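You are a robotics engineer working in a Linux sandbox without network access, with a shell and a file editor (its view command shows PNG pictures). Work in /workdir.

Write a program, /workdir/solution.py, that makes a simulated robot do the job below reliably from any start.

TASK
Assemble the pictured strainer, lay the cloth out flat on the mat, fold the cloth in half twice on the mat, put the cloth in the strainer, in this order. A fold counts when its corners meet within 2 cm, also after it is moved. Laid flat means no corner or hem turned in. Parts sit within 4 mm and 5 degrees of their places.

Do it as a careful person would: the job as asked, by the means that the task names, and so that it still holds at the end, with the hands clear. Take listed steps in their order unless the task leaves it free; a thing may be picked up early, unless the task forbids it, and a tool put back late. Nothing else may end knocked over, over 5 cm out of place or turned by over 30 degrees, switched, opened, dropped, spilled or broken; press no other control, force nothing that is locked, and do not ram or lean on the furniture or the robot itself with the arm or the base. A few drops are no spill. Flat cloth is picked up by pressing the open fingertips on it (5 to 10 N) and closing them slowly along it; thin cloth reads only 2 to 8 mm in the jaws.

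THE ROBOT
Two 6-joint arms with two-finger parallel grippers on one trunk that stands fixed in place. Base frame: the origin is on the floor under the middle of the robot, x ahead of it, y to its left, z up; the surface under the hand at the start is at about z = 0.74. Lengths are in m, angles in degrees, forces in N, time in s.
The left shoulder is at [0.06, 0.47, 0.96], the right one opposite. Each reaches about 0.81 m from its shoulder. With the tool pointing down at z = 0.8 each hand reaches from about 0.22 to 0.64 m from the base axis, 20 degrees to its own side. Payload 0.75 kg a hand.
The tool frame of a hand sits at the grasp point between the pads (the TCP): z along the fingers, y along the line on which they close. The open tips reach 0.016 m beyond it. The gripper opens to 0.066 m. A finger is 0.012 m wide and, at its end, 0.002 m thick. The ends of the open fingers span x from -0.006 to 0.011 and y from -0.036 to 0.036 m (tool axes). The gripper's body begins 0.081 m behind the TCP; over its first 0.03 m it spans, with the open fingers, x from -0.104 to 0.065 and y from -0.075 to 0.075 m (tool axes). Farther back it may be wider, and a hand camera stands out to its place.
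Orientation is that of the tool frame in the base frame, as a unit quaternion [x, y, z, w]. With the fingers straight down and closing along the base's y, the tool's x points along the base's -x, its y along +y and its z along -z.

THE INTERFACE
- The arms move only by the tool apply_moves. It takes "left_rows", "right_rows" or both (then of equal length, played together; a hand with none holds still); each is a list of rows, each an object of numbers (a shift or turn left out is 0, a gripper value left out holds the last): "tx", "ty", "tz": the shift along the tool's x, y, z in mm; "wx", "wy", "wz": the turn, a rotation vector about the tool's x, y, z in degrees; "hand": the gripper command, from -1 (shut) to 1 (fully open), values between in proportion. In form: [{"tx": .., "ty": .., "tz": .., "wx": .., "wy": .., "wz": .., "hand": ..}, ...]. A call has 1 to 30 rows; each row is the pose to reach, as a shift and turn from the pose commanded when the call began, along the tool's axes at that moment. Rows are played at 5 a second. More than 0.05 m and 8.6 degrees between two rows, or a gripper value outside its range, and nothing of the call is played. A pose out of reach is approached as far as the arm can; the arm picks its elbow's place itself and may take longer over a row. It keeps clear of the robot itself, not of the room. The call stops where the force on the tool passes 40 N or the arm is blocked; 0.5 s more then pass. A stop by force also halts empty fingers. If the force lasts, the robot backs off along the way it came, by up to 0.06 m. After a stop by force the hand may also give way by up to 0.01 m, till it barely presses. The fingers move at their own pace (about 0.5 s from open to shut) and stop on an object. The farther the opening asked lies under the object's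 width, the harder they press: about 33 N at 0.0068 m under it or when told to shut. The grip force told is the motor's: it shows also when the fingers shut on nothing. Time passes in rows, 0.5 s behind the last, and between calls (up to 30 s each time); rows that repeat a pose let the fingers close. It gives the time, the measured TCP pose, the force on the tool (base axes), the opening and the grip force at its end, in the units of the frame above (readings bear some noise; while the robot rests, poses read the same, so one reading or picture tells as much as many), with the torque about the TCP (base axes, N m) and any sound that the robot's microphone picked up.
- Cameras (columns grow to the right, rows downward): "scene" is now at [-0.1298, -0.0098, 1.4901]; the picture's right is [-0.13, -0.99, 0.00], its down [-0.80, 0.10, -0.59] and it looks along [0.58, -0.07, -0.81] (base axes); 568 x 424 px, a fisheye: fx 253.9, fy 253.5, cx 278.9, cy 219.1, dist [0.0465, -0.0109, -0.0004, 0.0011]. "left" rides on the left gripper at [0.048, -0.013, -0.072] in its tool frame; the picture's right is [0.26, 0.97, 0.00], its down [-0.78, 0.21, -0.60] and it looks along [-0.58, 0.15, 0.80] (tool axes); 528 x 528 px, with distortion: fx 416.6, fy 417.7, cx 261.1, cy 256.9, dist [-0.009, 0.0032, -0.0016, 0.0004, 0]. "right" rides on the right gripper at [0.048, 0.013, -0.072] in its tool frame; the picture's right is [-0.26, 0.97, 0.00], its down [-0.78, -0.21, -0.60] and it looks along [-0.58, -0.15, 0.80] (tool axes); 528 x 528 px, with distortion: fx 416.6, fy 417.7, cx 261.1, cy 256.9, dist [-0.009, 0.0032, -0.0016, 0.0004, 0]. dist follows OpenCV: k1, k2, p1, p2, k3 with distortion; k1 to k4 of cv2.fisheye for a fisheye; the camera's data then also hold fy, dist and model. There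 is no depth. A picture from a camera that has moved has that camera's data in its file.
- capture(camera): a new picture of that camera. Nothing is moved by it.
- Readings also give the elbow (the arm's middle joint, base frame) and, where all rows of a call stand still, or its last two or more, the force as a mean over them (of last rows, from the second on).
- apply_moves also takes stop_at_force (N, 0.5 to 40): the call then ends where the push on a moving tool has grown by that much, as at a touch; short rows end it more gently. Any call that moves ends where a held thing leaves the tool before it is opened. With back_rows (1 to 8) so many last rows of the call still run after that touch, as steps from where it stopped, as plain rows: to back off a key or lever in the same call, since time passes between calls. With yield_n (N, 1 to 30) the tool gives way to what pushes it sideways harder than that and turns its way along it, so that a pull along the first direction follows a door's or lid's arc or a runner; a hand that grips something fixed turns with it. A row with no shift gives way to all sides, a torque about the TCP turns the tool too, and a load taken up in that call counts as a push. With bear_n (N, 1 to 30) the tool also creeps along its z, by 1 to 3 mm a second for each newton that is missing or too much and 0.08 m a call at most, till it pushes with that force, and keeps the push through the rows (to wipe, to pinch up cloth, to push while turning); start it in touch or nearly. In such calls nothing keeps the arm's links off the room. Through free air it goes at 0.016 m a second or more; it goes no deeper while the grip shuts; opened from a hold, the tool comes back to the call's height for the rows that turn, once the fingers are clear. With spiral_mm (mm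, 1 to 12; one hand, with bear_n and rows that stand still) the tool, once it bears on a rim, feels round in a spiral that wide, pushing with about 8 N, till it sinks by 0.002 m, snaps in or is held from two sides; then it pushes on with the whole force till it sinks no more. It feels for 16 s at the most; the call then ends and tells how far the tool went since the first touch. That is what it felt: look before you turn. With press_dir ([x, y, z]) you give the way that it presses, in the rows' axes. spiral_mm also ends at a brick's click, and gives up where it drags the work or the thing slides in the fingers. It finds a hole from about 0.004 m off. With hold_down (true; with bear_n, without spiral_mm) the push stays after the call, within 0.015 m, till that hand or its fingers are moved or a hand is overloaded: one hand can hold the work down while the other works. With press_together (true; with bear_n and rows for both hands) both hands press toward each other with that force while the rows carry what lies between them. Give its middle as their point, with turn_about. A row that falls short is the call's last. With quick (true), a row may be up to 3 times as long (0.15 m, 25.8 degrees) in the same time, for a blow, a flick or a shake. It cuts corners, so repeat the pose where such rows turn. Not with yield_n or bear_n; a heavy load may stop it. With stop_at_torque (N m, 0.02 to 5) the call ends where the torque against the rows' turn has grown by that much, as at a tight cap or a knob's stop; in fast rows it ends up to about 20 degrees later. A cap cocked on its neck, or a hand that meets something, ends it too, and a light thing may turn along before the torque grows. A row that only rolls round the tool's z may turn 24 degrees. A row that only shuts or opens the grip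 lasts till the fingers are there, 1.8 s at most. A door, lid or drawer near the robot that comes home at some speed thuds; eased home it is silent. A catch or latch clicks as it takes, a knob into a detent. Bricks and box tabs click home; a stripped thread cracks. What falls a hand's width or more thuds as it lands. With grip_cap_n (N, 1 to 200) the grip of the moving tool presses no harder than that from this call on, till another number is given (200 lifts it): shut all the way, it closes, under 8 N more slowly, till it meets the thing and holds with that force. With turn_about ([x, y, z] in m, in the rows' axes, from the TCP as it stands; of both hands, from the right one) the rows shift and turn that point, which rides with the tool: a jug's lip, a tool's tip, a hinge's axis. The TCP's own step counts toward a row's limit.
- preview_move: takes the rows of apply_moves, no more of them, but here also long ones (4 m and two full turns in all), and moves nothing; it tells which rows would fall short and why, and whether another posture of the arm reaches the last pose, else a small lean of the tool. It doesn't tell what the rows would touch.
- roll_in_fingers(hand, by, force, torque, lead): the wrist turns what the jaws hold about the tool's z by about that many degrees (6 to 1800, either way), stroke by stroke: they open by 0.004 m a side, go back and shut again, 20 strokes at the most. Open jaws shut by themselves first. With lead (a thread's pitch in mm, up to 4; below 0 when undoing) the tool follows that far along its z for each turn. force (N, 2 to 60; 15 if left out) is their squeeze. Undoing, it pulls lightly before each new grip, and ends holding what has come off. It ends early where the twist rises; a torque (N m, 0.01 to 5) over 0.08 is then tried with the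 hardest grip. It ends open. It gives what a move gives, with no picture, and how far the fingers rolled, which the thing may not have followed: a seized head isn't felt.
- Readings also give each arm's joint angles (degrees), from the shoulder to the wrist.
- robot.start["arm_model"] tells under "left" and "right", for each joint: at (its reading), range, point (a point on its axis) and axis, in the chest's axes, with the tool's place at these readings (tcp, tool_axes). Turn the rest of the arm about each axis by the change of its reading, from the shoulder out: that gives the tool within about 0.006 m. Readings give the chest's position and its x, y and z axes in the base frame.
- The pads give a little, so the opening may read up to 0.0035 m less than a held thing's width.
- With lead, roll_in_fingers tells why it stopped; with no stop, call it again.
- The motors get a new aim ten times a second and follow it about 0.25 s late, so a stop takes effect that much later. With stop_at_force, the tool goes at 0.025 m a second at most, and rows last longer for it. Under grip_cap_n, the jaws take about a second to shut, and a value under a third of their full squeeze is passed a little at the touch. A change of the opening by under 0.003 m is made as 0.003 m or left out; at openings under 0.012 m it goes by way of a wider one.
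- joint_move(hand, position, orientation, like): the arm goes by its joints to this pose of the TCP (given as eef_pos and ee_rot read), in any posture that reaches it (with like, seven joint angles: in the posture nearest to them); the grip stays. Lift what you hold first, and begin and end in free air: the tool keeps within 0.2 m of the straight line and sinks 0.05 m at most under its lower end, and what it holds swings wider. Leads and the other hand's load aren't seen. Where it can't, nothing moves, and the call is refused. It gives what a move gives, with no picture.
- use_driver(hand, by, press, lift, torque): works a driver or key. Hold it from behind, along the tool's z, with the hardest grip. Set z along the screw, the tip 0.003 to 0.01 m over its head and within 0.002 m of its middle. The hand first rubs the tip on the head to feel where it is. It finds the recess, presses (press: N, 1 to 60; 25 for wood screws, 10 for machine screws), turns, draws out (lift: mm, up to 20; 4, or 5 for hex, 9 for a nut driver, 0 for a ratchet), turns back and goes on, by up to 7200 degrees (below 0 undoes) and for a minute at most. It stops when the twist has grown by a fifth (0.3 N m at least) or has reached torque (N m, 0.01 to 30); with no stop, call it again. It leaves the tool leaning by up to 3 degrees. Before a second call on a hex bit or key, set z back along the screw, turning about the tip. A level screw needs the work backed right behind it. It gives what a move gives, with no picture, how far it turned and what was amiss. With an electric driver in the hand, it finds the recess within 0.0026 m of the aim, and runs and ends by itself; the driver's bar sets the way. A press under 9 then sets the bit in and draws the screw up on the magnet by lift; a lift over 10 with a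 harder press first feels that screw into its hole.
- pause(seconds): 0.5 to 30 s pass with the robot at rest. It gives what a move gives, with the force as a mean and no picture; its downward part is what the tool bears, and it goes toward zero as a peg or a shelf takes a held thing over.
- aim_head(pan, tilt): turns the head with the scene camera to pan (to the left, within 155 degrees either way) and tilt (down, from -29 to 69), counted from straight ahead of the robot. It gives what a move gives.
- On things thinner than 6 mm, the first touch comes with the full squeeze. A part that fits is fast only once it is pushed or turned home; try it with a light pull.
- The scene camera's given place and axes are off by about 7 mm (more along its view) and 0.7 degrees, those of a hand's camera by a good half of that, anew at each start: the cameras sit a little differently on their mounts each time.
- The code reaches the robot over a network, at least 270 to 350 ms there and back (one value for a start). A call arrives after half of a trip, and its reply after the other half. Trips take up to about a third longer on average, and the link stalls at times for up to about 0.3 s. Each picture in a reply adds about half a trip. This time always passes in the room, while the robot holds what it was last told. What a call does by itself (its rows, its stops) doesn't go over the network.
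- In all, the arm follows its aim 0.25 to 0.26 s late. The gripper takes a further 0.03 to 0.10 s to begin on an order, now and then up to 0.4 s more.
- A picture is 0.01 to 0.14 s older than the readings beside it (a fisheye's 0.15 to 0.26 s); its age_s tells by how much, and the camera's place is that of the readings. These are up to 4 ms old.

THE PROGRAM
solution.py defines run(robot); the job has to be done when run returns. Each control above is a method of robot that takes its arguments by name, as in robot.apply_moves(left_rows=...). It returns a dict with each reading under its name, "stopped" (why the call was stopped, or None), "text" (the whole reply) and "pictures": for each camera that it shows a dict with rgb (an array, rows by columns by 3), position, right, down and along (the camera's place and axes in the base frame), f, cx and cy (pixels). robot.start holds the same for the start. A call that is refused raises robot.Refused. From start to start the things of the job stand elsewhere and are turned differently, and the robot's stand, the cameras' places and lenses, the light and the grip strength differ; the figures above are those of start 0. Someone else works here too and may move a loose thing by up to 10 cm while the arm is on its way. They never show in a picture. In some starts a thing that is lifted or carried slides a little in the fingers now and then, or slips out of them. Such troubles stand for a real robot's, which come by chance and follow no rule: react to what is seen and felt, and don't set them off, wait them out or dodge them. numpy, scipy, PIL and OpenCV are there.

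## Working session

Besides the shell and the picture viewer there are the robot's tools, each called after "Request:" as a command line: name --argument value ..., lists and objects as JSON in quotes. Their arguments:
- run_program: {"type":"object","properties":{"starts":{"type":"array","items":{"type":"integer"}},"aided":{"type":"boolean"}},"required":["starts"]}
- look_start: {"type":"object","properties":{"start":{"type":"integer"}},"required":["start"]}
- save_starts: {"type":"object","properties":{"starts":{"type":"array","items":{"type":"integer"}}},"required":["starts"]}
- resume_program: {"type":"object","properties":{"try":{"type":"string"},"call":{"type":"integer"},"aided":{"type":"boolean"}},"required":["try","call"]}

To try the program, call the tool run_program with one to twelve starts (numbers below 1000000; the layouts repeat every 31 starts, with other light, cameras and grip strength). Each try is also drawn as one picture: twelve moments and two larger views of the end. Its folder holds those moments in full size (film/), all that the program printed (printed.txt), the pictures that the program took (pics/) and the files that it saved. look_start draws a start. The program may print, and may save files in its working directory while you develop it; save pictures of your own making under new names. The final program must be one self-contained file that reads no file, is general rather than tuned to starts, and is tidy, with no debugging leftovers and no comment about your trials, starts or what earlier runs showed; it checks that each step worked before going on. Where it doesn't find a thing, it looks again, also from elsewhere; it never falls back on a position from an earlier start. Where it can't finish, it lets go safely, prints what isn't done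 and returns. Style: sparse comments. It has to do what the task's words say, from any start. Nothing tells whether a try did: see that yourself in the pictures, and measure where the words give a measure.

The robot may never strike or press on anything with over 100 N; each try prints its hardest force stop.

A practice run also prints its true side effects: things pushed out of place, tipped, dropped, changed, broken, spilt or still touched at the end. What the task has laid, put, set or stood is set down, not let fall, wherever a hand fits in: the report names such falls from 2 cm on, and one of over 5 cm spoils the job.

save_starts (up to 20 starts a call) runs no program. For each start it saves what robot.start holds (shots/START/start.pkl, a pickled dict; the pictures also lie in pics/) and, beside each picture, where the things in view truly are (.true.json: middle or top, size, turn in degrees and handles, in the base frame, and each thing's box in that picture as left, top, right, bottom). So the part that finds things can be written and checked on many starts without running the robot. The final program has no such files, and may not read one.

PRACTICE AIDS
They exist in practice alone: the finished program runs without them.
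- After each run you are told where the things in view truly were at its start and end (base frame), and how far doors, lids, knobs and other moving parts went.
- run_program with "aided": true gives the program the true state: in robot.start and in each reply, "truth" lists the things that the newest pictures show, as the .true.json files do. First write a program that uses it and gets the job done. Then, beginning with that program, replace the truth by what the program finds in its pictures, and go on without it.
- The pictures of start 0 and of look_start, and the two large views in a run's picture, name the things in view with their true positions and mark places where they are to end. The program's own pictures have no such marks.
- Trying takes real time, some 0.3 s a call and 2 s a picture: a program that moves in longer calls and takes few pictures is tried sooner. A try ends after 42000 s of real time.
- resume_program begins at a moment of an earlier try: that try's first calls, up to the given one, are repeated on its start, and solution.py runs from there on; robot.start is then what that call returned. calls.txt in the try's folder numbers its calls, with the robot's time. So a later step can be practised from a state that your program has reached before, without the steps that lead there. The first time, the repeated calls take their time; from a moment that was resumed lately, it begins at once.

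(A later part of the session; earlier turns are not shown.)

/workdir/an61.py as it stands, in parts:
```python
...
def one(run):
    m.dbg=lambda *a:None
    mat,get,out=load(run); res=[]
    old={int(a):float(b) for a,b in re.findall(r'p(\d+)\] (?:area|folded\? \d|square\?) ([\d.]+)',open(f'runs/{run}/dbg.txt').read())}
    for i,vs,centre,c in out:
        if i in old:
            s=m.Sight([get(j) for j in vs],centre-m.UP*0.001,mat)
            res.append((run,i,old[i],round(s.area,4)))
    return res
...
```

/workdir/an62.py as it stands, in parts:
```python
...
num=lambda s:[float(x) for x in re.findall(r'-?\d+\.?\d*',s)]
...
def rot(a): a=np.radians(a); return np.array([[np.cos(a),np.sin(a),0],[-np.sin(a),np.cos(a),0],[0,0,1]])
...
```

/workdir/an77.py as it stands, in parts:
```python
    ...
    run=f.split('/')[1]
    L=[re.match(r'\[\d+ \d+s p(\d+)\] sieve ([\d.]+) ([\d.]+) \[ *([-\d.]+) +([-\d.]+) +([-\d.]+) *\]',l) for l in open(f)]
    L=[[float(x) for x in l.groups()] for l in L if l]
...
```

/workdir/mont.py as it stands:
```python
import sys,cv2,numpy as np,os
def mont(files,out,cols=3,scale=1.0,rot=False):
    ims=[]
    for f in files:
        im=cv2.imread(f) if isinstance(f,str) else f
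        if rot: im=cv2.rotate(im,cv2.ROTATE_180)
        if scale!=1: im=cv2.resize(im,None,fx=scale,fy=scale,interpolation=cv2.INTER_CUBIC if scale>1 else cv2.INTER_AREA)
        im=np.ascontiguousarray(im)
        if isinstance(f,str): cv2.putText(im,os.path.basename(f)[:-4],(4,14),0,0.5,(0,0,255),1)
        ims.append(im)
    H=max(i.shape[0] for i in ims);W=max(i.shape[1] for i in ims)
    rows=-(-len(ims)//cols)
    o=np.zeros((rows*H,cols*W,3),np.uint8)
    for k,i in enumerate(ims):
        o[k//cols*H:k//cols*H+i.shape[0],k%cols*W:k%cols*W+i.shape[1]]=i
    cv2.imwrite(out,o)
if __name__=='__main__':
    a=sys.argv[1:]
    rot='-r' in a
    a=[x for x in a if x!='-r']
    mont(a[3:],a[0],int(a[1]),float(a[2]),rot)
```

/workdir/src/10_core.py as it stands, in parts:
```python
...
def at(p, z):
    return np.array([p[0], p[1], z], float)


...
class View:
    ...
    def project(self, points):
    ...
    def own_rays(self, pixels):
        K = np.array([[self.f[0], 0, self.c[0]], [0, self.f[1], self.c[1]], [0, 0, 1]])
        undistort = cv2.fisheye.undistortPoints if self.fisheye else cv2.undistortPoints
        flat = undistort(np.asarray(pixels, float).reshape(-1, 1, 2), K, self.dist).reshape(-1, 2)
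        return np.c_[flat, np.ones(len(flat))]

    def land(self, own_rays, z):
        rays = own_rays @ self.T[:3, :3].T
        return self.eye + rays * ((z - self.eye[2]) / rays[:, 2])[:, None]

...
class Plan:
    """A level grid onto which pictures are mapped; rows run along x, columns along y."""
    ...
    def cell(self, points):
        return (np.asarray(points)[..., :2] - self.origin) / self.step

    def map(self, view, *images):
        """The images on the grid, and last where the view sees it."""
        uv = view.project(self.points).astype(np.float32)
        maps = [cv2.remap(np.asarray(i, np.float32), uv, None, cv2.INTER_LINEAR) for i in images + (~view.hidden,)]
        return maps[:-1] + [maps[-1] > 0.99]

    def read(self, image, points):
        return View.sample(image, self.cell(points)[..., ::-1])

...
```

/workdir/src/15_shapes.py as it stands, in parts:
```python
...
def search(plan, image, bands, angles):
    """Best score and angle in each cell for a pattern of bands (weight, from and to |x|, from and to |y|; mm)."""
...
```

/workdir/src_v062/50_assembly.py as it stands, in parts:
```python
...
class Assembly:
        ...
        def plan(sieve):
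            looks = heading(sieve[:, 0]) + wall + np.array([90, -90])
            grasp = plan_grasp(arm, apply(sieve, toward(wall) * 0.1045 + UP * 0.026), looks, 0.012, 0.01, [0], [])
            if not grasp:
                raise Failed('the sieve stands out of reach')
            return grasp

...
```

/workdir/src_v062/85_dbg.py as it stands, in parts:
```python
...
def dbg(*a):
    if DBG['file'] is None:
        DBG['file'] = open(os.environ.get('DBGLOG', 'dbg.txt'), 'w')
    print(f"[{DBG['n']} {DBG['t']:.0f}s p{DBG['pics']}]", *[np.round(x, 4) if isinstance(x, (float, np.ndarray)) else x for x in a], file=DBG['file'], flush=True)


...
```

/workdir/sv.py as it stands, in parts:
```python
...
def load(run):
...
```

```bash
cd /workdir && cat src/75_spread.py; cat an74.py; python3 an74.py 060 061 062 | cut -c1-200
```

```text
# ---------------------------------------------------------------- laying the cloth flat

AWAY = toward(0)
# Where the fingertips meet, along the hem and inward from a corner, and their opening.
HEM_GRIPS = [(0.014, 0.011, 0.032), (0.014, 0.016, 0.04)]
ONE_LAYER = 0.0033


def corner_pinch(corner, along, grip, straight=False):
    """A pinch across that hem of the corner which runs most nearly along the given way; also the hem's direction."""
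    inset, depth, opening = grip
    side = np.sign(np.cross(along, corner.inward)[2]) or 1
    hem = along if straight else spin(-45 * side) @ corner.inward
    inward = spin(90 * side) @ hem
    return Pinch(corner.place + hem * inset + inward * depth, heading(inward), opening, slack=45, creep=0.006), hem


def tip_pinch(corner, top_layer):
    """A pinch across the corner's tip; a narrow one takes only the top layer."""
    depth, opening = (0.02, 0.026) if top_layer else (0.015, 0.042)
    return Pinch(corner.place + corner.inward * depth, heading(corner.inward) + 90, opening, slack=45)


def second_pinches(sight, held, doubled):
    """Costs and pinches on a corner next to the held one or, unless the cloth lies doubled, on a hem by the farthest."""
    farthest = norm(sight.outline - held).max()
    for corner in sight.corners:
        distance = norm(corner.place - held)
        if doubled:
            if 0.17 < distance < 0.29:
                yield corner.doubt, tip_pinch(corner, True)
        elif distance > max(farthest - 0.015, SIDE):
            for hem in sight.legs(corner):
                length = min(norm(hem - corner.place), 0.11)
                spot = corner.place + unit(hem - corner.place) * max(length - 0.02, 0.02)
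                inward = sight.inward(spot, 0.015)
                yield (corner.doubt + abs(corner.angle - 90) / 30 + 3 - 30 * length,
                       Pinch(spot + inward * 0.011, heading(inward), 0.032, slack=30, creep=0.006))
        elif distance > 0.19:
            yield 2 * corner.doubt - 1, corner_pinch(corner, unit(held - corner.place), HEM_GRIPS[0])[0]


def is_square(sight, area, side, stray):
    """Whether the footprint is a square of at least that area and side, from which the outline strays no farther."""
    if sight.area < area:
        return False
    _, sides, strays = sight.rectangle()
    dbg('square?', sight.area, np.round(sides * 1000), strays)  # DBG
    return sides.min() > side and strays < stray


class Spreading(Handling):
    def __init__(self, rig, mat, sieve):
        super().__init__(rig, mat, sieve)
        # The flat cloth's place: on the mat, and as far as it allows in both arms' reach.
        self.place = self.middle + [-0.012, np.clip(-0.4 * self.middle[1], -0.02, 0.01), 0]
        self.aloft = at([0.45, self.place[1] + 0.015], 1.01)
        # Pinched corners stay curled up. Once the cloth has been turned over, the near ones curl down, as the folds need them.
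        self.turnings = 0

    def over_edge(self, end, length, low):
        """A landing that draws the hanging cloth up over the table's near edge, which unrolls its hem."""
        marks = (0.02, length + 0.04), (-0.08, length + 0.025), (-0.08, low), (0.01, low)
        return [at([self.middle[0] - MAT_HALF + x, end[1]], TABLE + z) for x, z in marks] + [end]

    def lay(self, routes, way, style, keep=()):
        """Follow the routes, which go that way and down to the mat, and let go there."""
        if not self.carry(routes, step=0.018, lean=np.cross(-way, UP) * style.lean):
            return False
        self.release(style, way, keep)
        return True

    def line(self, middle, width):
        return {arm: middle + [0, arm.side * width / 2, 0] for arm in self.rig.arms}

    def through(self, points):
        return self.carry({arm: [p] for arm, p in points.items()})

    def stretch(self, width):
        """Part the hands over the mat till the cloth just holds them back; returns how far apart they are then, or None if it is lost."""
        rig, lags = self.rig, []
        for wanted in np.arange(min(width, 0.39) - 0.012, 0.4, 0.012):
            if not self.through(self.line(self.aloft, wanted)):
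                return None
            width = tips(rig.left.tool())[1] - tips(rig.right.tool())[1]
            lags.append(wanted - width)
            if len(lags) > 2 and lags[-1] > min(np.min(lags[1:]), 0.003) + 0.0045:
                break
        dbg('stretched', width, dbg_widths(self)); dbg_cloth('taut', self)  # DBG
        return width - 0.002

    def laying_path(self, width, gathered):
        length = min(SIDE - gathered, SIDE ** 2 / (width + 0.025))
        end = self.place + [length - SIDE / 2, max(0, self.middle[1] - 0.145 + width / 2 - self.place[1]), 0.008]
        return self.over_edge(end, length, length - 0.035)

    def lay_out(self, width, gathered, style, keep=()):
        """Lay the cloth that hangs between the hands down."""
        if width is None:
            return False
        first, *path = [self.line(p, width) for p in self.laying_path(width, gathered)]
        if not self.through(first):
            return False
        self.rig.rest(0.8)
        dbg_cloth('curtain', self); dbg(dbg_widths(self))  # DBG
        return self.lay({arm: [points[arm] for points in path] for arm in self.rig.arms}, AWAY, style, keep)

    # ------------------------------------------------------------ from a heap

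    def take_corner(self, corners, top_layer):
        """Pinch the first corner in reach, with the left hand if it gets there. Returns the arm that holds it."""
        for arm, corner in itertools.product(self.rig.arms, corners):
            pinches = {arm: tip_pinch(corner, top_layer)}
            cost, poses = self.choose(pinches)
            if cost < 8:
                dbg('CORNER', arm.name, corner.place, corner.doubt, 'off', dbg_off(self, corner.place), cost, top_layer)  # DBG
                return arm if self.pinch(pinches, poses, tries=2, most=ONE_LAYER if top_layer else FULL_OPEN) else None
        raise Failed('no corner of the cloth is in reach')

    def hang(self, arm, point, roll):
        """Lift the held cloth clear of the table and bring it to point, with the wrist at that angle."""
        T = arm.tool(arm.goal)
        here, inward = tips(T), unit(at(point - tips(T), 0))
        swing = arm.bearing(point) + roll - arm.bearing(here) - wrap(heading(-upright(T)[1][:, 0]) - arm.bearing(here))
        self.rig.park(self.rig.other(arm))
        route = [here + inward * 0.03 + UP * 0.11, at(here + inward * 0.11, 1.09), point]
        return self.carry({arm: route}, {arm: np.array([0, 0.6, 1]) * swing})

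    def trail(self):
        """The left hand hangs the cloth over the mat and draws it down along it. Returns the sight of it."""
        rig, start = self.rig, np.array([0.42, min(self.middle[1], -0.01), 1.13])
        if self.hang(rig.left, start, -30):
            rig.rest(1)
            if self.carry({rig.left: [start + [0, 0.02, -0.04], at(start + [0, 0.36, 0], MAT_TOP + 0.02)]}, step=0.02):
                return self.look(start + [-0.02, 0.1, 0], 0.17)

    def take_second(self, sight, doubled):
        """The right hand pinches the likeliest of the second pinches that it reaches."""
        rig = self.rig
        dbg_cloth('kite', self); dbg('area', sight.area)  # DBG
        for cost, pinch in sorted(second_pinches(sight, self.held_at()[rig.left], doubled), key=lambda option: option[0]):
            dbg('tip', cost, pinch.spot[:2], 'off', dbg_off(self, pinch.spot), norm(pinch.spot - self.held_at()[rig.left]))  # DBG
            poses = self.choose({rig.right: pinch})[1]
            if poses:
                return self.pinch({rig.right: pinch}, poses, tries=2 + doubled, most=ONE_LAYER if doubled else FULL_OPEN)
        return False

    def take_up(self):
        """Lift the cloth with both hands and stretch it in front of the robot; returns how far apart they are, or None."""
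        points = self.held_at()
        apart = points[self.rig.left] - points[self.rig.right]
        width = min(norm(apart) - 0.01, 0.39)
        routes = {arm: [points[arm] + UP * 0.05, p] for arm, p in self.line(self.aloft, width - 0.012).items()}
        return self.stretch(width) if self.carry(routes, dict.fromkeys(routes, [0, wrap(90 - heading(apart))])) else None

    def open_out(self, corners, top_layer):
        """Hang the cloth from a corner, take it with the other hand as well, and lay it out.

        While it comes down doubled, the left hand holds on and the right one changes to a corner next to the held one.
        """
        rig, arm = self.rig, self.take_corner(corners, top_layer)
        if arm is rig.right:
            return (self.hang(arm, np.array([0.36, self.middle[1] - 0.06, 1.1]), 0)
                    and self.carry({arm: [at([0.34, 0.13], MAT_TOP + 0.02)]}, step=0.02))
        sight = arm and self.trail()
        for doubled in (False, True, True):
            if not (sight and sight.found and self.take_second(sight, doubled) and self.lay_out(self.take_up(), 0.02, LOW, [rig.left])):
                return False
            sight = self.look(self.place - AWAY * 0.02, 0.17)
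            if sight.area > 0.7:
                break
        self.release(LOW)
        return True

    # ------------------------------------------------------------ by two corners

    def pair_job(self, sight, a, b, grip):
        """The cost of lifting the cloth by the corners a (left hand) and b and laying it on the mat, and a function that does so."""
        rig, along, straight = self.rig, unit(b.place - a.place), sight.off_hem(a, b) < 0.04
        (left, left_hem), (right, right_hem) = corner_pinch(a, along, grip, straight), corner_pinch(b, -along, grip, straight)
        pinches, middle, apart = {rig.left: left, rig.right: right}, (left.spot + right.spot) / 2, left.spot - right.spot
        swing, gathered = wrap(90 - heading(apart)), grip[1] + grip[2] / 2
        width = np.clip(norm(b.place - a.place), 0.262, 0.272) - 2 * grip[0] + 0.003
        inward = unit(sight.points.mean(0) - middle)
        near = (spin(swing) @ inward)[0] > 0
        path = self.laying_path(width, gathered)
        lifts = [middle + inward * 0.01 + UP * 0.04, at(middle + inward * 0.04, 0.87), at(middle * 0.6 + path[0] * 0.4, 0.96),
                 at(middle * 0.3 + path[0] * 0.7, 1.02)]
        shares = np.array([0, 0, 0.5] + [1] * (len(path) + 1))
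        slack = max(min(norm(apart), width) - 0.017, 0.15)
        widths = [norm(apart) - 0.004] + [slack] * 3 + [width] * len(path)
        routes = {arm: [p + spin(swing * s) @ unit(apart) * arm.side * w / 2 for p, s, w in zip(lifts + path, shares, widths)] for arm in rig.arms}
        turns = {arm: (swing + wrap(heading(-apart) - heading(hem))) * shares for arm, hem in zip(rig.arms, (left_hem, -right_hem))}
        cost, poses = self.choose(pinches, routes, turns)

        def job():
            self.turnings = self.turnings + 1 if near and sight.area > 0.6 else 0
            return (self.pinch(pinches, poses) and self.carry(part(routes, 0, 1)) and self.carry(part(routes, 1, 4), part(turns, 1, 4))
                    and self.lay_out(width if straight else self.stretch(slack + 0.01), gathered, PLAIN if near else LOW))

        dbg('hem', cost, [dbg_off(self, c.place) for c in (a, b)], [dbg_ids(self, c.place)[0] for c in (a, b)], straight, 'near' if near else 'far')  # DBG
        return cost + abs(swing) / 60 + 3 * (not near), job

    def lay_by_corners(self, sight, pairs, grip):
        best = np.inf, None
        for doubt, a, b in pairs:
            for left, right in ((a, b), (b, a)):
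                if doubt + 1 < best[0] and left.place[1] > right.place[1] - 0.08:
                    cost, job = self.pair_job(sight, left, right, grip)
                    best = min(best, (doubt + cost / 3, job), key=lambda option: option[0])
        if best[1] is None:
            raise Failed('no two corners of the cloth are in reach')
        return best[1]()

    # ------------------------------------------------------------ truing

    def square_up(self, sight, diagonal):
        """Press the corners of a diagonal down, and stretch it if it is the shorter one."""
        quad = sight.quad()
        lengths = norm(quad[:2] - quad[2:])
        near, far = sight.rectangle()[0][[diagonal, diagonal + 2]]
        short = (lengths[1 - diagonal] - lengths[diagonal]) / 2
        pull, outward = short + 0.007 if short > 0.003 else 0, unit(near - far)
        dbg('diagonal', diagonal, short, pull)  # DBG
        strokes = [Pinch(near + outward * (pull - 0.016), heading(outward), 0, pull, slack=90, press=4),
                   Pinch(far + outward * 0.016, heading(-outward), 0, slack=90, press=5)]
        return self.smooth(dict(zip(self.rig.arms, strokes[::-1] if diagonal else strokes)), 0.008)

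    def draw_on_mat(self, sight):
        """Draw the flat cloth to its place by the two corners that lead."""
        quad = sight.quad()
        middle = quad.mean(0)
        leading = sorted(sorted(quad, key=lambda p: (middle - p) @ (self.place - middle))[:2], key=lambda p: -p[1])
        spots = {arm: p + unit(middle - p) * 0.05 for arm, p in zip(self.rig.arms, leading)}
        swing = -wrap(heading(quad[3] + quad[2] - quad[1] - quad[0]), 90)
        return self.draw(spots, np.linspace(middle, self.place, 4), np.linspace(0, swing, 4))

    def on_mat(self, sight):
        dbg('on mat', square_distance(self.mat, sight.quad()).max() - MAT_HALF)  # DBG
        return square_distance(self.mat, sight.quad()).max() < MAT_HALF + 0.006

    def true_up(self, sight):
        """Bring a cloth that lies nearly flat onto the mat, press its corners down and make it square. Returns the new sight."""
        pressed = False
        for _ in range(5):
            quad = sight.quad()
            lengths = norm(quad[:2] - quad[2:])
            if not self.on_mat(sight) and self.attempt(self.draw_on_mat, sight):
                pass
            elif pressed and np.ptp(lengths) < 0.006:
                break
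            else:
                for diagonal in np.argsort(-lengths)[int(pressed):]:
                    self.attempt(self.square_up, sight, diagonal)
                pressed = True
            sight = self.find(sight.middle)
            dbg_cloth('SQUARED', self)  # DBG
            if not is_square(sight, 0.97, 0.245, 0.022):
                break
        return sight

    def spread(self, sight, loose=None):
        """Lay the cloth flat on the mat, and return the sight of it. A folded cloth is first taken by the corner nearest to loose."""
        pair_tries = fruitless = truings = 0
        self.turnings = 0
        for rounds in range(24):
            dbg_cloth('STATE', self); dbg('area', sight.area)  # DBG
            if (self.turnings or rounds > 15) and is_square(sight, 0.99, 0.25, 0.019):
                sight, ease, truings = self.true_up(sight), min(truings, 3) / 3, truings + 1
                if is_square(sight, 1.02 - 0.025 * ease, 0.262 - 0.006 * ease, 0.012 + 0.002 * ease) and self.on_mat(sight):
                    return sight
            pairs = [pair for pair in sight.pairs() if pair[0] < (9 if sight.area > 0.7 else 7)][:3]
            if loose is None and pairs and sight.area > 0.33 and abs(sight.middle[1]) < 0.25 and pair_tries < np.interp(sight.area, [0.69, 0.7, 0.95, 1], [2, 8, 8, 16]):
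                done = self.attempt(self.lay_by_corners, sight, pairs, HEM_GRIPS[pair_tries // 2 % 2])
                pair_tries += 1 if done else 2
            else:
                skip = fruitless % max(1, min(3, len(sight.corners)))
                corners = sight.corners[skip:] + sight.corners[:skip] if loose is None else sorted(sight.corners, key=lambda c: norm(c.place - loose))
                done = self.attempt(self.open_out, corners, loose is not None)
                pair_tries, fruitless, loose, self.turnings = 0, fruitless + 1, None, 0
            sight = self.find(self.place if done else sight.middle)
            fruitless *= sight.area < 0.62
        raise Failed('the cloth could not be laid flat')
"""far corners before and after the pressing: height and shortfall from the ideal square on the near corners"""
import sys,glob,numpy as np,re
from an62 import num
np.set_printoptions(suppress=True,precision=0,linewidth=220,formatter={'float':lambda x:'%3.0f'%x})
for run in sys.argv[1:]:
  for d in sorted(glob.glob(f'runs/{run}_start*'),key=lambda s:int(s.split('start')[1])):
    try: L=open(d+'/dbg.txt').read().split('\n')
    except: continue
    idx=[i for i,l in enumerate(L) if '] FLAT' in l]
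    if not idx: continue
    i0=max(k for k in range(idx[0]) if '] STATE' in L[k]); out=[]
    pin=[l for l in L[:i0] if '] pinched' in l]
    n=len([l for l in L[:i0] if '] STATE' in l])
    for l in [L[i0]]+[l for l in L[i0:idx[0]] if 'SQUARED' in l][:1]+[L[idx[0]]]:
        c=np.array(num(l.split('top')[1])[1:13]).reshape(4,3); m=c.mean(0)
        c=np.array(sorted(c,key=lambda p:(np.degrees(np.arctan2(*(p-m)[1::-1]))-90)%360))
        s=np.linalg.norm(c[:,:2]-np.roll(c,-1,0)[:,:2],axis=1)
        out+=['| z',c[:,2],s-275]
    print(d[5:].replace('_start',':').ljust(8),n,len(pin),*out,re.findall(r"', (0\.\d+)",pin[-1]),pin[-1][-8:])
060:124  2 5 | z [  1   1   9  21] [ -5  -8  -7 -24] | z [  1   1   5  19] [ -3  -6  -5 -10] | z [  1   1   5  16] [ -2  -2  -1  -5] ['0.0027', '0.0023'] [32, 32]
060:125  2 5 | z [  1   3  14  15] [ -3  -9  -5 -13] | z [  1   5   9  11] [  2   0  -1  -4] | z [  1   5   9  11] [  2   0  -1  -4] ['0.0023', '0.0023'] [32, 32]
060:126  2 6 | z [  5   4  15   1] [  1 -13 -10  -3] | z [  3   4  11   1] [  2  -4  -6   1] | z [  3   4  11   1] [  2  -4  -6   1] ['0.0021', '0.0021'] [32, 32]
060:127  6 16 | z [  3   1  16  13] [  0  -6  -3 -21] | z [  2   1  11  14] [  0  -1  -2 -17] | z [  2   1  11  14] [  0  -1  -2 -17] ['0.0022', '0.0022'] [32, 32]
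060:128  2 6 | z [  1   1   5  14] [  1  -1  -6 -15] | z [  1   1   4  14] [  3   2  -4 -12] | z [  1   1   4  14] [  3   2  -4 -12] ['0.0023', '0.0015'] [32, 32]
060:129  4 9 | z [  5   1  16  15] [  0 -14  -5 -11] | z [  4   1  12  12] [  1  -6  -2  -5] | z [  4   1  12  12] [  1  -6  -2  -5] ['0.0022', '0.0022'] [32, 32]
060:130  5 16 | z [  1   7  13  14] [-20 -14  -8 -31] | z [  1   5  10  14] [-15  -8  -6 -24] | z [  1   5  10  14] [-15  -8  -6 -24] ['0.0023', '0.0023'] [32, 32]
060:132  3 8 | z [  1   4   1  12] [  1   1  -5  -4] | z [  1   4   1   7] [  2   2  -4  -1] | z [  1   4   1   7] [  2   2  -4  -1] ['0.0022', '0.0018'] [32, 32]
060:133  2 6 | z [  5  10  12   1] [  1  -7 -14  -4] | z [  4   9   7   1] [  2  -2  -7  -1] | z [  4   9   7   1] [  2  -2  -7  -1] ['0.0019', '0.0022'] [32, 32]
060:136  3 11 | z [ 13   5  16  10] [ -1 -18  -4  -9] | z [ 13   4  14   5] [ -0  -9   1  -6] | z [ 13   4  14   5] [ -0  -9   1  -6] ['0.0021', '0.0021'] [32, 32]
061:155  4 12 | z [  1   1  10  13] [  2 -19 -17 -12] | z [  1   1   8   7] [  3 -11 -12  -5] | z [  1   1   9   7] [  2 -10  -9  -5] ['0.0015', '0.0065'] [32, 32]
061:156  5 11 | z [  1  10  18   1] [ -0 -26  -7  -2] | z [  1  10  18   1] [ -2 -28  -6  -3] | z [  1   7  19   1] [  0 -20  -5   0] ['0.0016', '0.0022'] [32, 32]
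061:157  2 5 | z [  1   1  14   8] [ -2 -10  -9  -4] | z [  1   1  14   6] [ -1  -9  -9  -3] | z [  1   1  14   6] [ -1  -9  -9  -3] ['0.0019', '0.0022'] [32, 32]
061:158  6 18 | z [  2   7  18  11] [  1 -20  -4  -9] | z [  1   4  12  10] [  1  -5  -4  -7] | z [  1   4  12  10] [  1  -5  -4  -7] ['0.0022', '0.0019'] [32, 32]
061:159  2 5 | z [  1   1  14   1] [  1 -14  -8  -3] | z [  1   1  12   1] [  2  -5  -5   1] | z [  1   1  12   1] [  2  -4  -2   1] ['0.0019', '0.0023'] [32, 32]
061:160  3 5 | z [  4   6  14  10] [  0 -16  -3  -6] | z [  4   5  12   6] [  1  -9   0  -1] | z [  4   5  12   6] [  1  -9   0  -1] ['0.0053', '0.0022'] [32, 32]
061:164  3 7 | z [ 12   3   6   1] [ -5  -7  -6  -3] | z [ 15   2   1   1] [ -4  -3  -2  -3] | z [ 15   2   1   1] [ -4  -3  -2  -3] ['0.0022', '0.0022'] [32, 32]
061:166  2 4 | z [  1   1  15  15] [  0 -10  -6 -17] | z [  1   1  10  14] [  2  -1  -2 -11] | z [  1   1  10  14] [  2  -1  -2 -11] ['0.0024', '0.0024'] [32, 32]
062:161  4 16 | z [  1   7   3   1] [ -8  -3  -7  -3] | z [  1   5   3   1] [ -3   0  -4  -1] | z [  1   6   3   1] [ -4  -2  -3  -1] ['0.0017', '0.0017'] [32, 32]
062:162  3 7 | z [  4   2  13  21] [-11 -26 -30 -18] | z [  4   1  17   6] [ -5  -9  -7  -3] | z [  4   1  16   6] [ -7  -5  -4  -3] ['0.0023', '0.0015'] [32, 32]
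062:165  2 5 | z [ 13   3  14  12] [ -8 -14  -3  -7] | z [ 14   2  12   9] [ -7  -5   2  -1] | z [ 14   2  12   9] [ -7  -5   2  -1] ['0.0018', '0.0024'] [32, 32]
062:167  2 5 | z [  3   3   2   1] [  2  -2  -4   0] | z [  3   2   1   1] [  3   3   2   3] | z [  3   2   1   1] [  3   3   2   3] ['0.0015', '0.0016'] [32, 32]
062:168  2 6 | z [  5   1  19  16] [  0 -11  -3 -18] | z [  3   1  13  14] [  1  -1   0  -9] | z [  3   1  13  14] [  1  -1   0  -9] ['0.0022', '0.0022'] [32, 32]
062:170  3 9 | z [  1   1  14  16] [ -1 -15  -5 -15] | z [  1   1  14   8] [  1  -9   1  -4] | z [  1   1  14   8] [  1  -9   1  -4] ['0.0023', '0.002'] [32, 32]
062:187  2 5 | z [  2   4   3  15] [ -2  -4 -10 -16] | z [  2   4   1  14] [ -3  -1 -11  -8] | z [  2   4   1  14] [ -3  -1 -11  -8] ['0.0022', '0.002'] [32, 32]
```

```bash
cd /workdir && cat > an78.py <<'EOF'
"""close crops of the far corners at FLAT, both cameras"""
import sv,sys,re,numpy as np,cv2
from mont import mont
m=sv.m; ims=[]
for run in sys.argv[1:]:
    run=run.replace(':','_start')
    l=[l for l in open(f'runs/{run}/dbg.txt') if '] FLAT' in l][0]; p=int(re.search(r' p(\d+)\]',l)[1])
    mat,get,S=sv.load(run); i,vs,centre,c=[s for s in S if s[0]==p][-1]
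    c=np.array(sorted(c,key=lambda q:-q[0])[:2]); c=c[np.argsort(-c[:,1])]
    for q in c:
        for j in vs:
            v=get(j); plan=m.Plan(m.at(q,m.MAT_TOP+0.002),0.04,0.04,0.0004)
            im=np.ascontiguousarray(np.uint8(np.clip(plan.map(v,v.rgb)[0],0,255))[::-1,::-1,::-1])
            u=v.land(v.own_rays(v.project(q[None])),m.MAT_TOP+0.002)[0]; k=plan.shape[0]-1-plan.cell(u)
            cv2.circle(im,(int(k[1]),int(k[0])),2,(255,0,0),-1)
            cv2.putText(im,f'{run[9:]} {v.name[0]} z{(q[2]-m.MAT_TOP)*1000:.0f}',(2,14),0,0.5,(0,0,255),1); ims.append(im)
mont(ims,'v/a.png',8,0.95)
EOF
python3 an78.py 060:127 060:128 061:156 061:166 062:168 062:170 060:125 060:129 061:157 061:160 062:187 062:167
```

```text
Traceback (most recent call last):
  File "/workdir/an78.py", line 8, in <module>
    mat,get,S=sv.load(run); i,vs,centre,c=[s for s in S if s[0]==p][-1]
              ~~~~~~~^^^^^
  File "/workdir/sv.py", line 6, in load
    start,calls,notes=pickle.load(open(f'/workdir/runs/{run}/log.pkl','rb'))
                                  ~~~~^^^^^^^^^^^^^^^^^^^^^^^^^^^^^^^^^^^^^
FileNotFoundError: [Errno 2] No such file or directory: '/workdir/runs/060_start128/log.pkl'
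```

View /workdir/v/a.png

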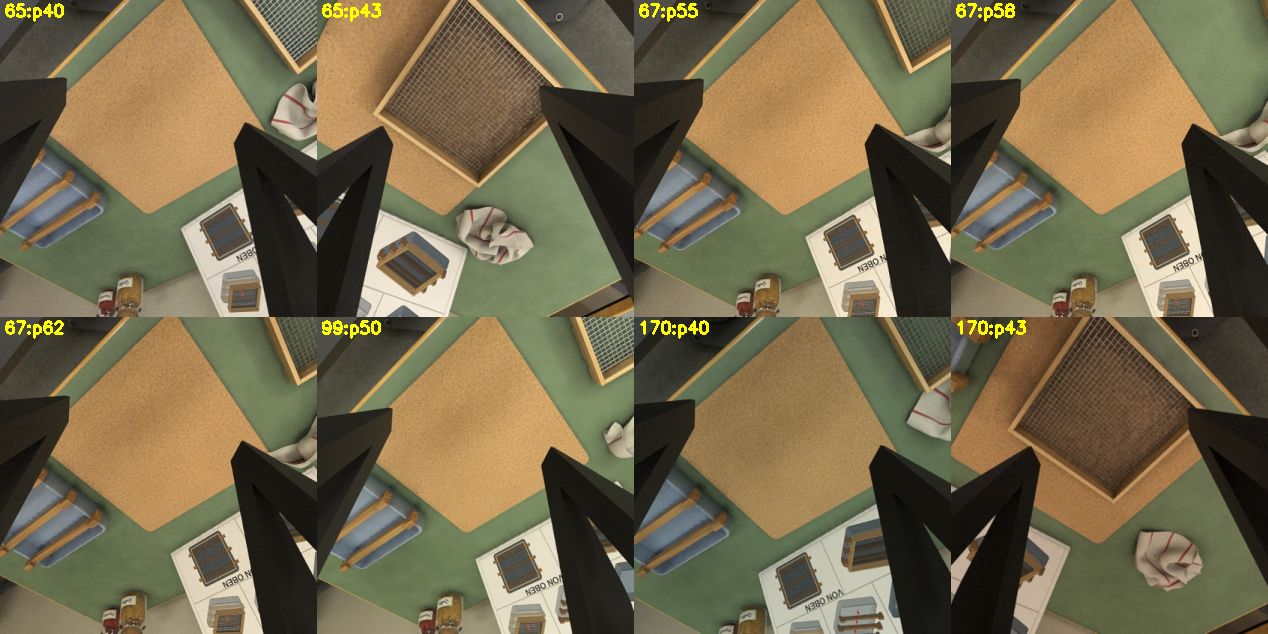

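```bash
cd /workdir && ls runs/06*/log.pkl | tr '\n' ' ' | sed 's/runs.//g; s/.log.pkl//g; s/_start/:/g'; python3 an78.py 060:127 062:165 061:156 061:166 062:168 062:170 061:155 060:129 061:157 061:160 062:187 062:167
```

```text
060:124 060:126 060:127 060:129 060:130 060:132 060:133 060:136 061:155 061:156 061:157 061:158 061:159 061:160 061:164 061:166 062:161 062:162 062:163 062:165 062:167 062:168 062:170 062:187 
```

View /workdir/v/a.png

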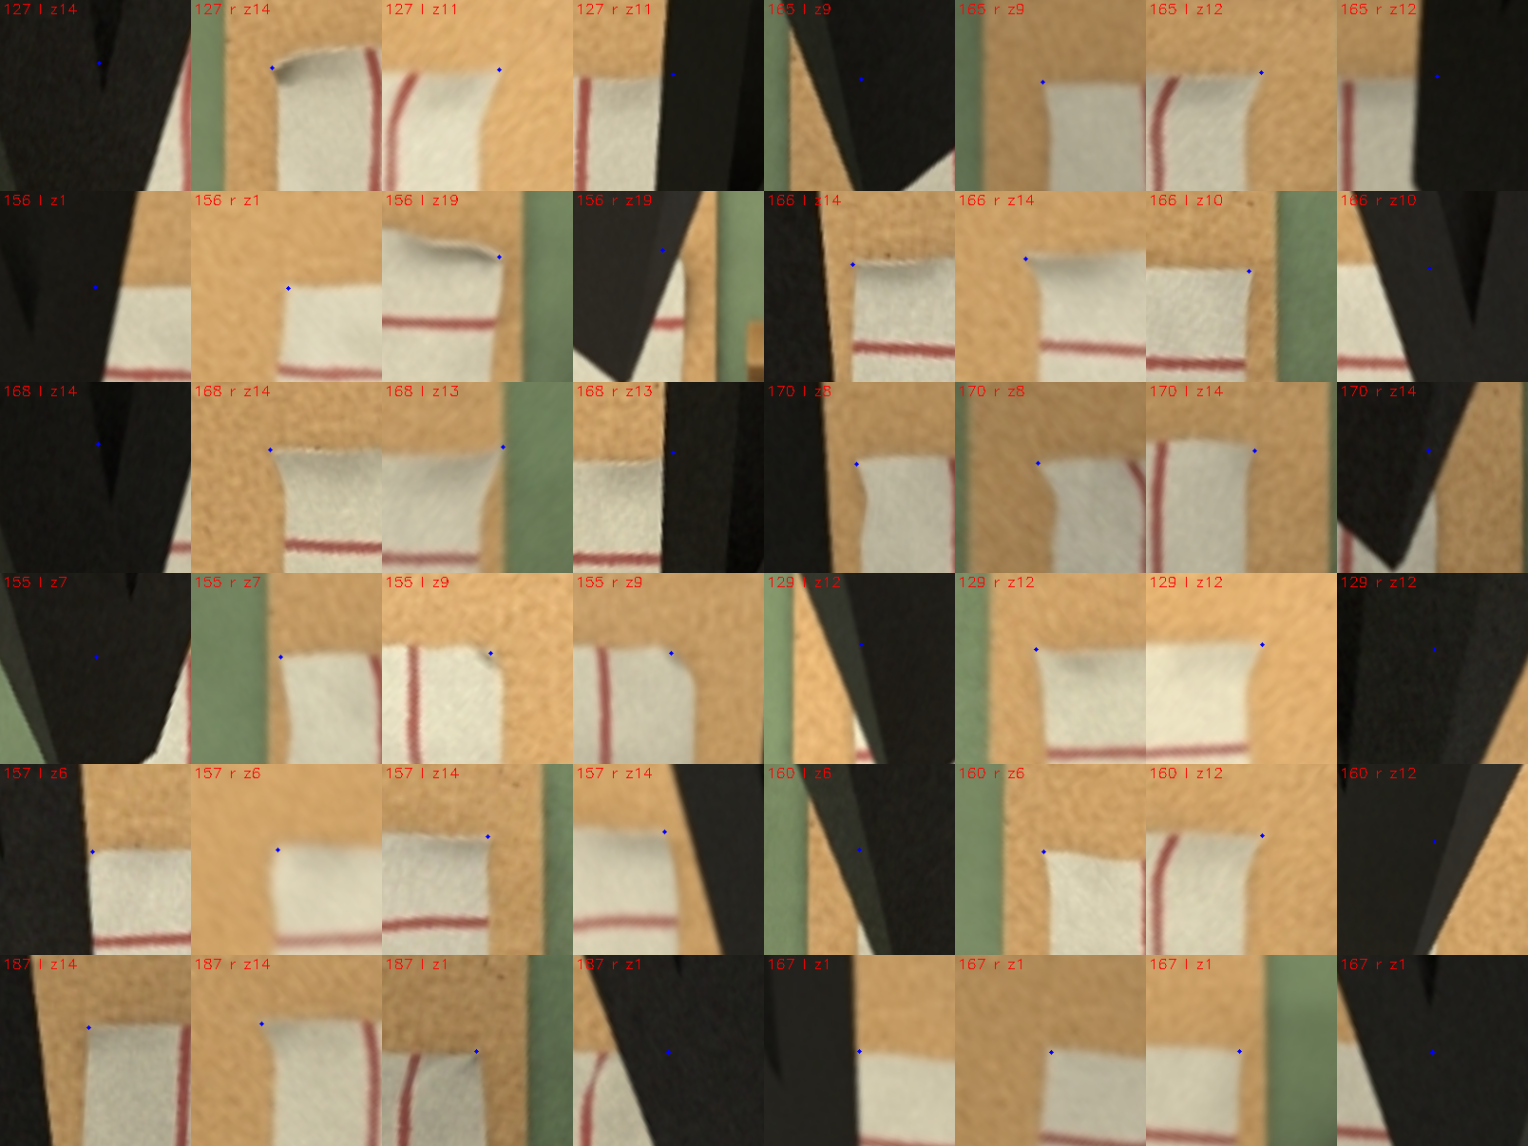

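```bash
cd /workdir && sed -n 1,25p an62.py; cat > an79.py <<'EOF'
"""every pass: pair offsets before fold 2, layers after the pat, layers at the end"""
import sys,glob,numpy as np,re
from an62 import layers,rot,num
np.set_printoptions(suppress=True,precision=0,linewidth=250,formatter={'float':lambda x:'%3.0f'%x})
def Z(l):
    m=re.search(r'held (.*) free (.*) h-f (.*) h (.*) z (.*) most (\d+)',l)
    hd,fr,hf,h,z=[np.array(num(m[k])) for k in range(1,6)]
    c=np.array([-fr/2,fr/2,hf+hd/2,hf-hd/2]); return c,z,int(m[6])
for run in sys.argv[1:]:
  for d in sorted(glob.glob(f'runs/{run}_start*'),key=lambda s:int(s.split('start')[1])):
    try: L=open(d+'/dbg.txt').read().split('\n')
    except: continue
    F=[i for i,l in enumerate(L) if '] FLAT' in l]+[len(L)]
    for a,b in zip(F,F[1:]):
        P=L[a:b]; e=[i for i,l in enumerate(P) if 'AGAIN' in l]; P=P[:e[0]] if e else P
        t=[i for i,l in enumerate(P) if 'Z both' in l]
        if not t: print(d[5:].replace('_start',':'),'no fold 2'); continue
        H=num([l for l in P[:t[-1]] if '] pulled [' in l][-1])[-1]
        R=rot(H); c=Z(P[t[-1]])[0]@R.T; s0=Z([l for l in P[:t[-1]] if 'Z seen' in l][-1])[0]@R.T
        S=[l for l in P[t[-1]:] if 'Z seen' in l]
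        if len(S)<2: continue
        c2,z2,m2=Z(S[1]); c2=c2@R.T; c2-=np.median(c2,0)
        out=['f',(s0[1]-s0[0])[:2],'h',(s0[2]-s0[3])[:2],'| al',c2[:,0],'out',c2[:,1],'z',z2,m2]
        h=[i for i,l in enumerate(P) if 'Z hung' in l]
        E=[l for l in P[h[-1]:] if 'Z seen' in l] if h else []
        if E:
            c3,z3,m3=Z(E[-1]); c3=c3@rot(180).T; c3-=np.median(c3,0); out+=['| al',c3[:,0],'out',c3[:,1],'z%2d'%(z3.max()-58),m3]
        print(d[5:].replace('_start',':').ljust(7),*out)
EOF
python3 an79.py 058 059 060 061 062 | sed 's/\[ /[/g'
```

```text
"""layers 1..4 relative to their mean through the stow, in packet axes (along, out), and heights"""
import sys,re,glob,numpy as np
np.set_printoptions(suppress=True,precision=0,linewidth=200)
num=lambda s:[float(x) for x in re.findall(r'-?\d+\.?\d*',s)]
def layers(l):
    m=re.search(r'Z (\w+) held (.*) free (.*) h-f (.*) h (.*) z (.*) most (\d+) (.*)',l)
    if not m: return None
    hd,fr,hf,h,z=[np.array(num(m[k])) for k in range(2,7)]
    return m[1],np.array([-hf/2-fr/2,-hf/2+fr/2,hf/2+hd/2,hf/2-hd/2]),z,int(m[7]),m[8]
def rot(a): a=np.radians(a); return np.array([[np.cos(a),np.sin(a),0],[-np.sin(a),np.cos(a),0],[0,0,1]])
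if __name__=='__main__':
  for d in sorted(glob.glob(f'runs/{sys.argv[1]}_start*'),key=lambda s:int(s.split('start')[1])):
    L=open(d+'/dbg.txt').read().split('\n')
    idx=[i for i,l in enumerate(L) if 'STEP lift_into_sieve' in l]
    if not idx: continue
    print(d[5:]); i=idx[-1]; H=90
    i=max(k for k in range(i) if 'Z seen' in L[k])
    for l in L[i:]:
        r=layers(l)
        if 'folded? 2' in l: print('     ',l.split(']',1)[1])
        if '] bite' in l and H==90: print('     ',l.split(']',1)[1])
        if not r or r[0]=='D': continue
        if r[0]=='offered': H=None
        if r[0]=='hung': H=180; continue
        if H is None or r[0]=='released': continue
058:62  f [-12  -7] h [ 1   1] | al [-3  -6   3   6] out [-7  -3  10   3] z [ 1   3   4   5] 18 | al [-7  -7   7  10] out [ 0  -2   9  -0] z 3 17
058:63  f [ 1   2] h [-11  -9] | al [32  34 -54 -32] out [-130 -126 126 138] z [ 2   8  14  -3] 275
058:64  f [-12  -6] h [ 0   1] | al [ 3  -2  -2   2] out [-7  -4   6   4] z [ 1   2   6   6] 15 | al [-1  -2   1   4] out [-6  -2   4   2] z 9 12
058:65  f [-5  -9] h [-1   4] | al [-3  -7   3   4] out [ 2   2  -2 -12] z [ 1   7   5   9] 17 | al [-8  -4   5   4] out [12   5  -6 -16] z 9 31
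058:66  f [ 9 -28] h [-7  12] | al [-4   4 -15  12] out [-7 -27  21   7] z [ 1   1   2  15] 52
058:67  f [ 1  -7] h [ 4   2] | al [-5  -3   3   8] out [ 0  -2   3  -0] z [ 1   2   5   6] 14 | al [-9  -4   4   8] out [ 3   0  -0  -7] z10 22
058:69 no fold 2
058:71  f [-6  -0] h [-1   4] | al [-1  -5   1  12] out [-5  -2  11   2] z [ 1   2   1  10] 19 | al [-6 -10   6  11] out [ 0  -0   4  -7] z10 23
058:73  f [-1   1] h [ 6  -2] | al [ 0  -0  -2  10] out [-0   0  -2  11] z [ 1   3   4   1] 17
058:75  f [ 0   0] h [ 3  -9] | al [-4  -4   4  12] out [-7  -6   8   6] z [ 1   4   1   7] 21
059:93  f [ 2  -2] h [ 6   7] | al [ 5   9  -5 -10] out [-3  -5   4   3] z [ 1   1  11  14] 24 | al [ 2  10  -2  -4] out [ 0  -0   3  -3] z25 21
059:94  f [-11  -5] h [-8  -9] | al [ 6  -5   5 -10] out [-1   1 -12   8] z [ 1   8   3   7] 25 | al [-0  -1   7   0] out [ 5  -0 -18   0] z15 24
059:95  f [ 2  -4] h [10  -7] | al [ 2   4 -12  -2] out [-4  -4   5   4] z [ 1   8   1   9] 19
059:99  f [ 2  -4] h [ 4 -11] | al [ 2   5  -6  -2] out [ 0  -0   3  -1] z [ 1   3   5   6] 10 | al [-6   6  -1   1] out [ 5   1  -1  -4] z24 20
059:100 f [ 3  -4] h [ 1  -2] | al [ 4   6 -10  -4] out [ 0  -0   7  -3] z [ 7   9   9  12] 17 | al [ 4   7  -6  -4] out [-0   0   4  -5] z 9 12
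059:101 f [ 1  -4] h [ 1  -3] | al [ 1   1  -3  -1] out [ 1  -1   1  -2] z [ 1   3   4   9] 8 | al [ 1   2  -1  -1] out [ 0  -0   1  -3] z10 10
059:103 f [-1  -1] h [ 2  -9] | al [ 7   6  -8  -6] out [ 3   1  -1  -5] z [ 3   5   8  12] 18 | al [ 5   7  -5  -5] out [ 6   3  -3  -9] z12 20
059:105 f [ 2   2] h [ 7  -6] | al [ 7   9 -15  -7] out [-4  -3   7   3] z [ 5   7   1  10] 27 | al [-2  14  -6   2] out [ 1  -3   5  -1] z20 22
059:107 f [-2  -7] h [ 1  -4] | al [ 2   0  -4  -0] out [ 0  -0   1  -0] z [ 1   7   7   9] 9 | al [-1   1  -1   1] out [ 5   1  -1  -6] z 9 12
059:108 f [-1  -0] h [ 3  -4] | al [10  10 -10 -13] out [-8  -8  10   8] z [ 1   6   3  12] 30
060:124 f [ 3  -1] h [ 3  -1] | al [ 4   7 -13  -4] out [-4  -6  10   4] z [ 1   2   1   7] 25 | al [-18  15  -2   2] out [-5  -5   8   5] z 7 33
060:125 no fold 2
060:125 no fold 2
060:126 f [-0  -6] h [ 6   8] | al [ 0  -0  -4   7] out [-5  -4   7   4] z [ 1   3   8   9] 14 | al [-13 -10  10  17] out [ 1   1  -6  -1] z 3 30
060:127 f [ 2   0] h [ 6 -16] | al [-1   1 -14   3] out [-1   1  -9   3] z [ 3   5   4  10] 21 | al [-1   1 -11   2] out [ 3   1 -11  -1] z13 18
060:128 f [ 3   4] h [10  -5] | al [ 0   2  -5  -0] out [-5  -4  11   4] z [ 2   3   1   5] 16 | al [-22 -14  14  14] out [-1  -1   7   1] z 3 36
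060:129 f [-3 -10] h [-0  -3] | al [ 3  -0  -0   0] out [-3  -4   4   3] z [ 5   7   8  11] 8 | al [ 0  -0   1  -2] out [ 1  -1   2  -1] z14 9
060:130 f [-9  -0] h [-15   3] | al [11   5  -5 -19] out [-3  -1  15   1] z [ 1   9   1   9] 31 | al [ 4   8  -4 -11] out [ 4  -4   7 -13] z 9 24
060:132 f [-5  -2] h [-1  -0] | al [ 6   2  -6  -2] out [-3  -4   9   3] z [ 1   3   5   5] 16 | al [-0   0  -6   2] out [ 3  -2   2  -4] z 4 10
060:133 f [ 0   0] h [10   3] | al [ 6   7 -14  -6] out [-8  -8  17   8] z [ 1   3   7   8] 33
060:136 f [-20  -7] h [-12 -32] | al [ 5 -15  34  -5] out [-2   2 -23   7] z [ 1   5   1  19] 55
061:155 f [-14  -7] h [-2  -1] | al [ 5 -11  -3   3] out [-1  -8   4   1] z [ 3   6   6   6] 17 | al [-16  -6   6   6] out [ 3 -11   0   0] z 7 23
061:156 f [-6 -17] h [-4  -0] | al [ 2  -5   1  -1] out [ 8   3  -3 -12] z [ 1  15   7   8] 21 | al [-1  -4   4   1] out [11   4  -4 -12] z15 24
061:157 f [ 4 -10] h [ 9   4] | al [-1   1  -3   5] out [ 0  -0   4 -10] z [ 1   4   9   5] 16 | al [-2   1  -1   3] out [ 0  -0   1 -11] z 9 14
061:158 no fold 2
061:159 f [ 1  -5] h [ 3   4] | al [ 0   1 -10  -0] out [ 0  -0   6  -2] z [ 5   7   9  11] 13 | al [-0   1  -3   0] out [-0   0   3  -4] z 8 7
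061:160 f [-3 -10] h [-6  -1] | al [ 5   0  -0  -2] out [ 2  -1   1  -3] z [ 1   6   8  10] 12 | al [-1   1   1  -4] out [ 6   1  -1  -4] z10 14
061:164 f [-4  -0] h [-4   1] | al [-2  -6   4   2] out [ 4   3  -3  -5] z [ 2   4   9  13] 14 | al [-15  -9  10   9] out [13   6  -6 -10] z12 34
061:166 f [-0  -1] h [ 4  -8] | al [ 0  -0 -12   2] out [-0   0   5  -3] z [ 1   7   7  13] 16 | al [-3   1  -1   2] out [ 4   2  -2  -6] z12 15
062:161 f [ 4   0] h [ 2   7] | al [ 2   6  -5  -2] out [-2  -4  10   2] z [ 1   9   6   8] 17 | al [ 4   6  -5  -4] out [ 0  -2   8  -0] z 9 14
062:162 f [-2  -4] h [-6  -2] | al [-4  -4   5   4] out [-2  -0   9   0] z [ 1   2   3  11] 14
062:162 f [12  16] h [ 6  -8] | al [-14   2  -2   3] out [-14  -2   8   2] z [ 1   1   1  14] 26 | al [-14   4   0   0] out [-10   0   5  -0] z16 22
062:165 f [ 4  -5] h [-1  -2] | al [-2  -1   1   1] out [-3  -6   7   3] z [ 3   4   1  15] 14
062:165 f [-4  -5] h [-4  -8] | al [ 3  -1   1  -3] out [-4  -0   0   1] z [ 1   2   4   5] 8 | al [ 1  -1   1  -6] out [-3  -2   2   3] z10 12
062:167 f [ 0   4] h [ 2   5] | al [ 1   2  -4  -1] out [-3  -2   6   2] z [ 1   3   5   7] 11 | al [-24   4   1  -1] out [ 1  -4   1  -1] z 6 28
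062:168 f [-0  -1] h [-1  -6] | al [ 4   2  -5  -2] out [-6  -4  11   4] z [ 2   3   1   8] 19
062:168 f [-15 -13] h [-4  -5] | al [ 9  -7   1  -1] out [ 5  -4 -16   4] z [ 1   8   5   7] 22 | al [11  -5   5  -5] out [ 1  -1 -14   8] z 9 24
062:170 f [-6  -6] h [-6  -3] | al [ 3  -1  -1   1] out [-4  -3   3   4] z [ 1   4   5   8] 11
062:170 f [-10  -2] h [-1  -0] | al [ 4   1  -1  -2] out [-4  -2   3   2] z [ 1   2  12  15] 16 | al [-1   1   1  -9] out [-0  -4   0   1] z12 16
062:187 f [-4   7] h [ 2  -6] | al [ 2   0  -4  -0] out [-16 -15  15  15] z [ 1   2   1   3] 31
062:187 no fold 2
```

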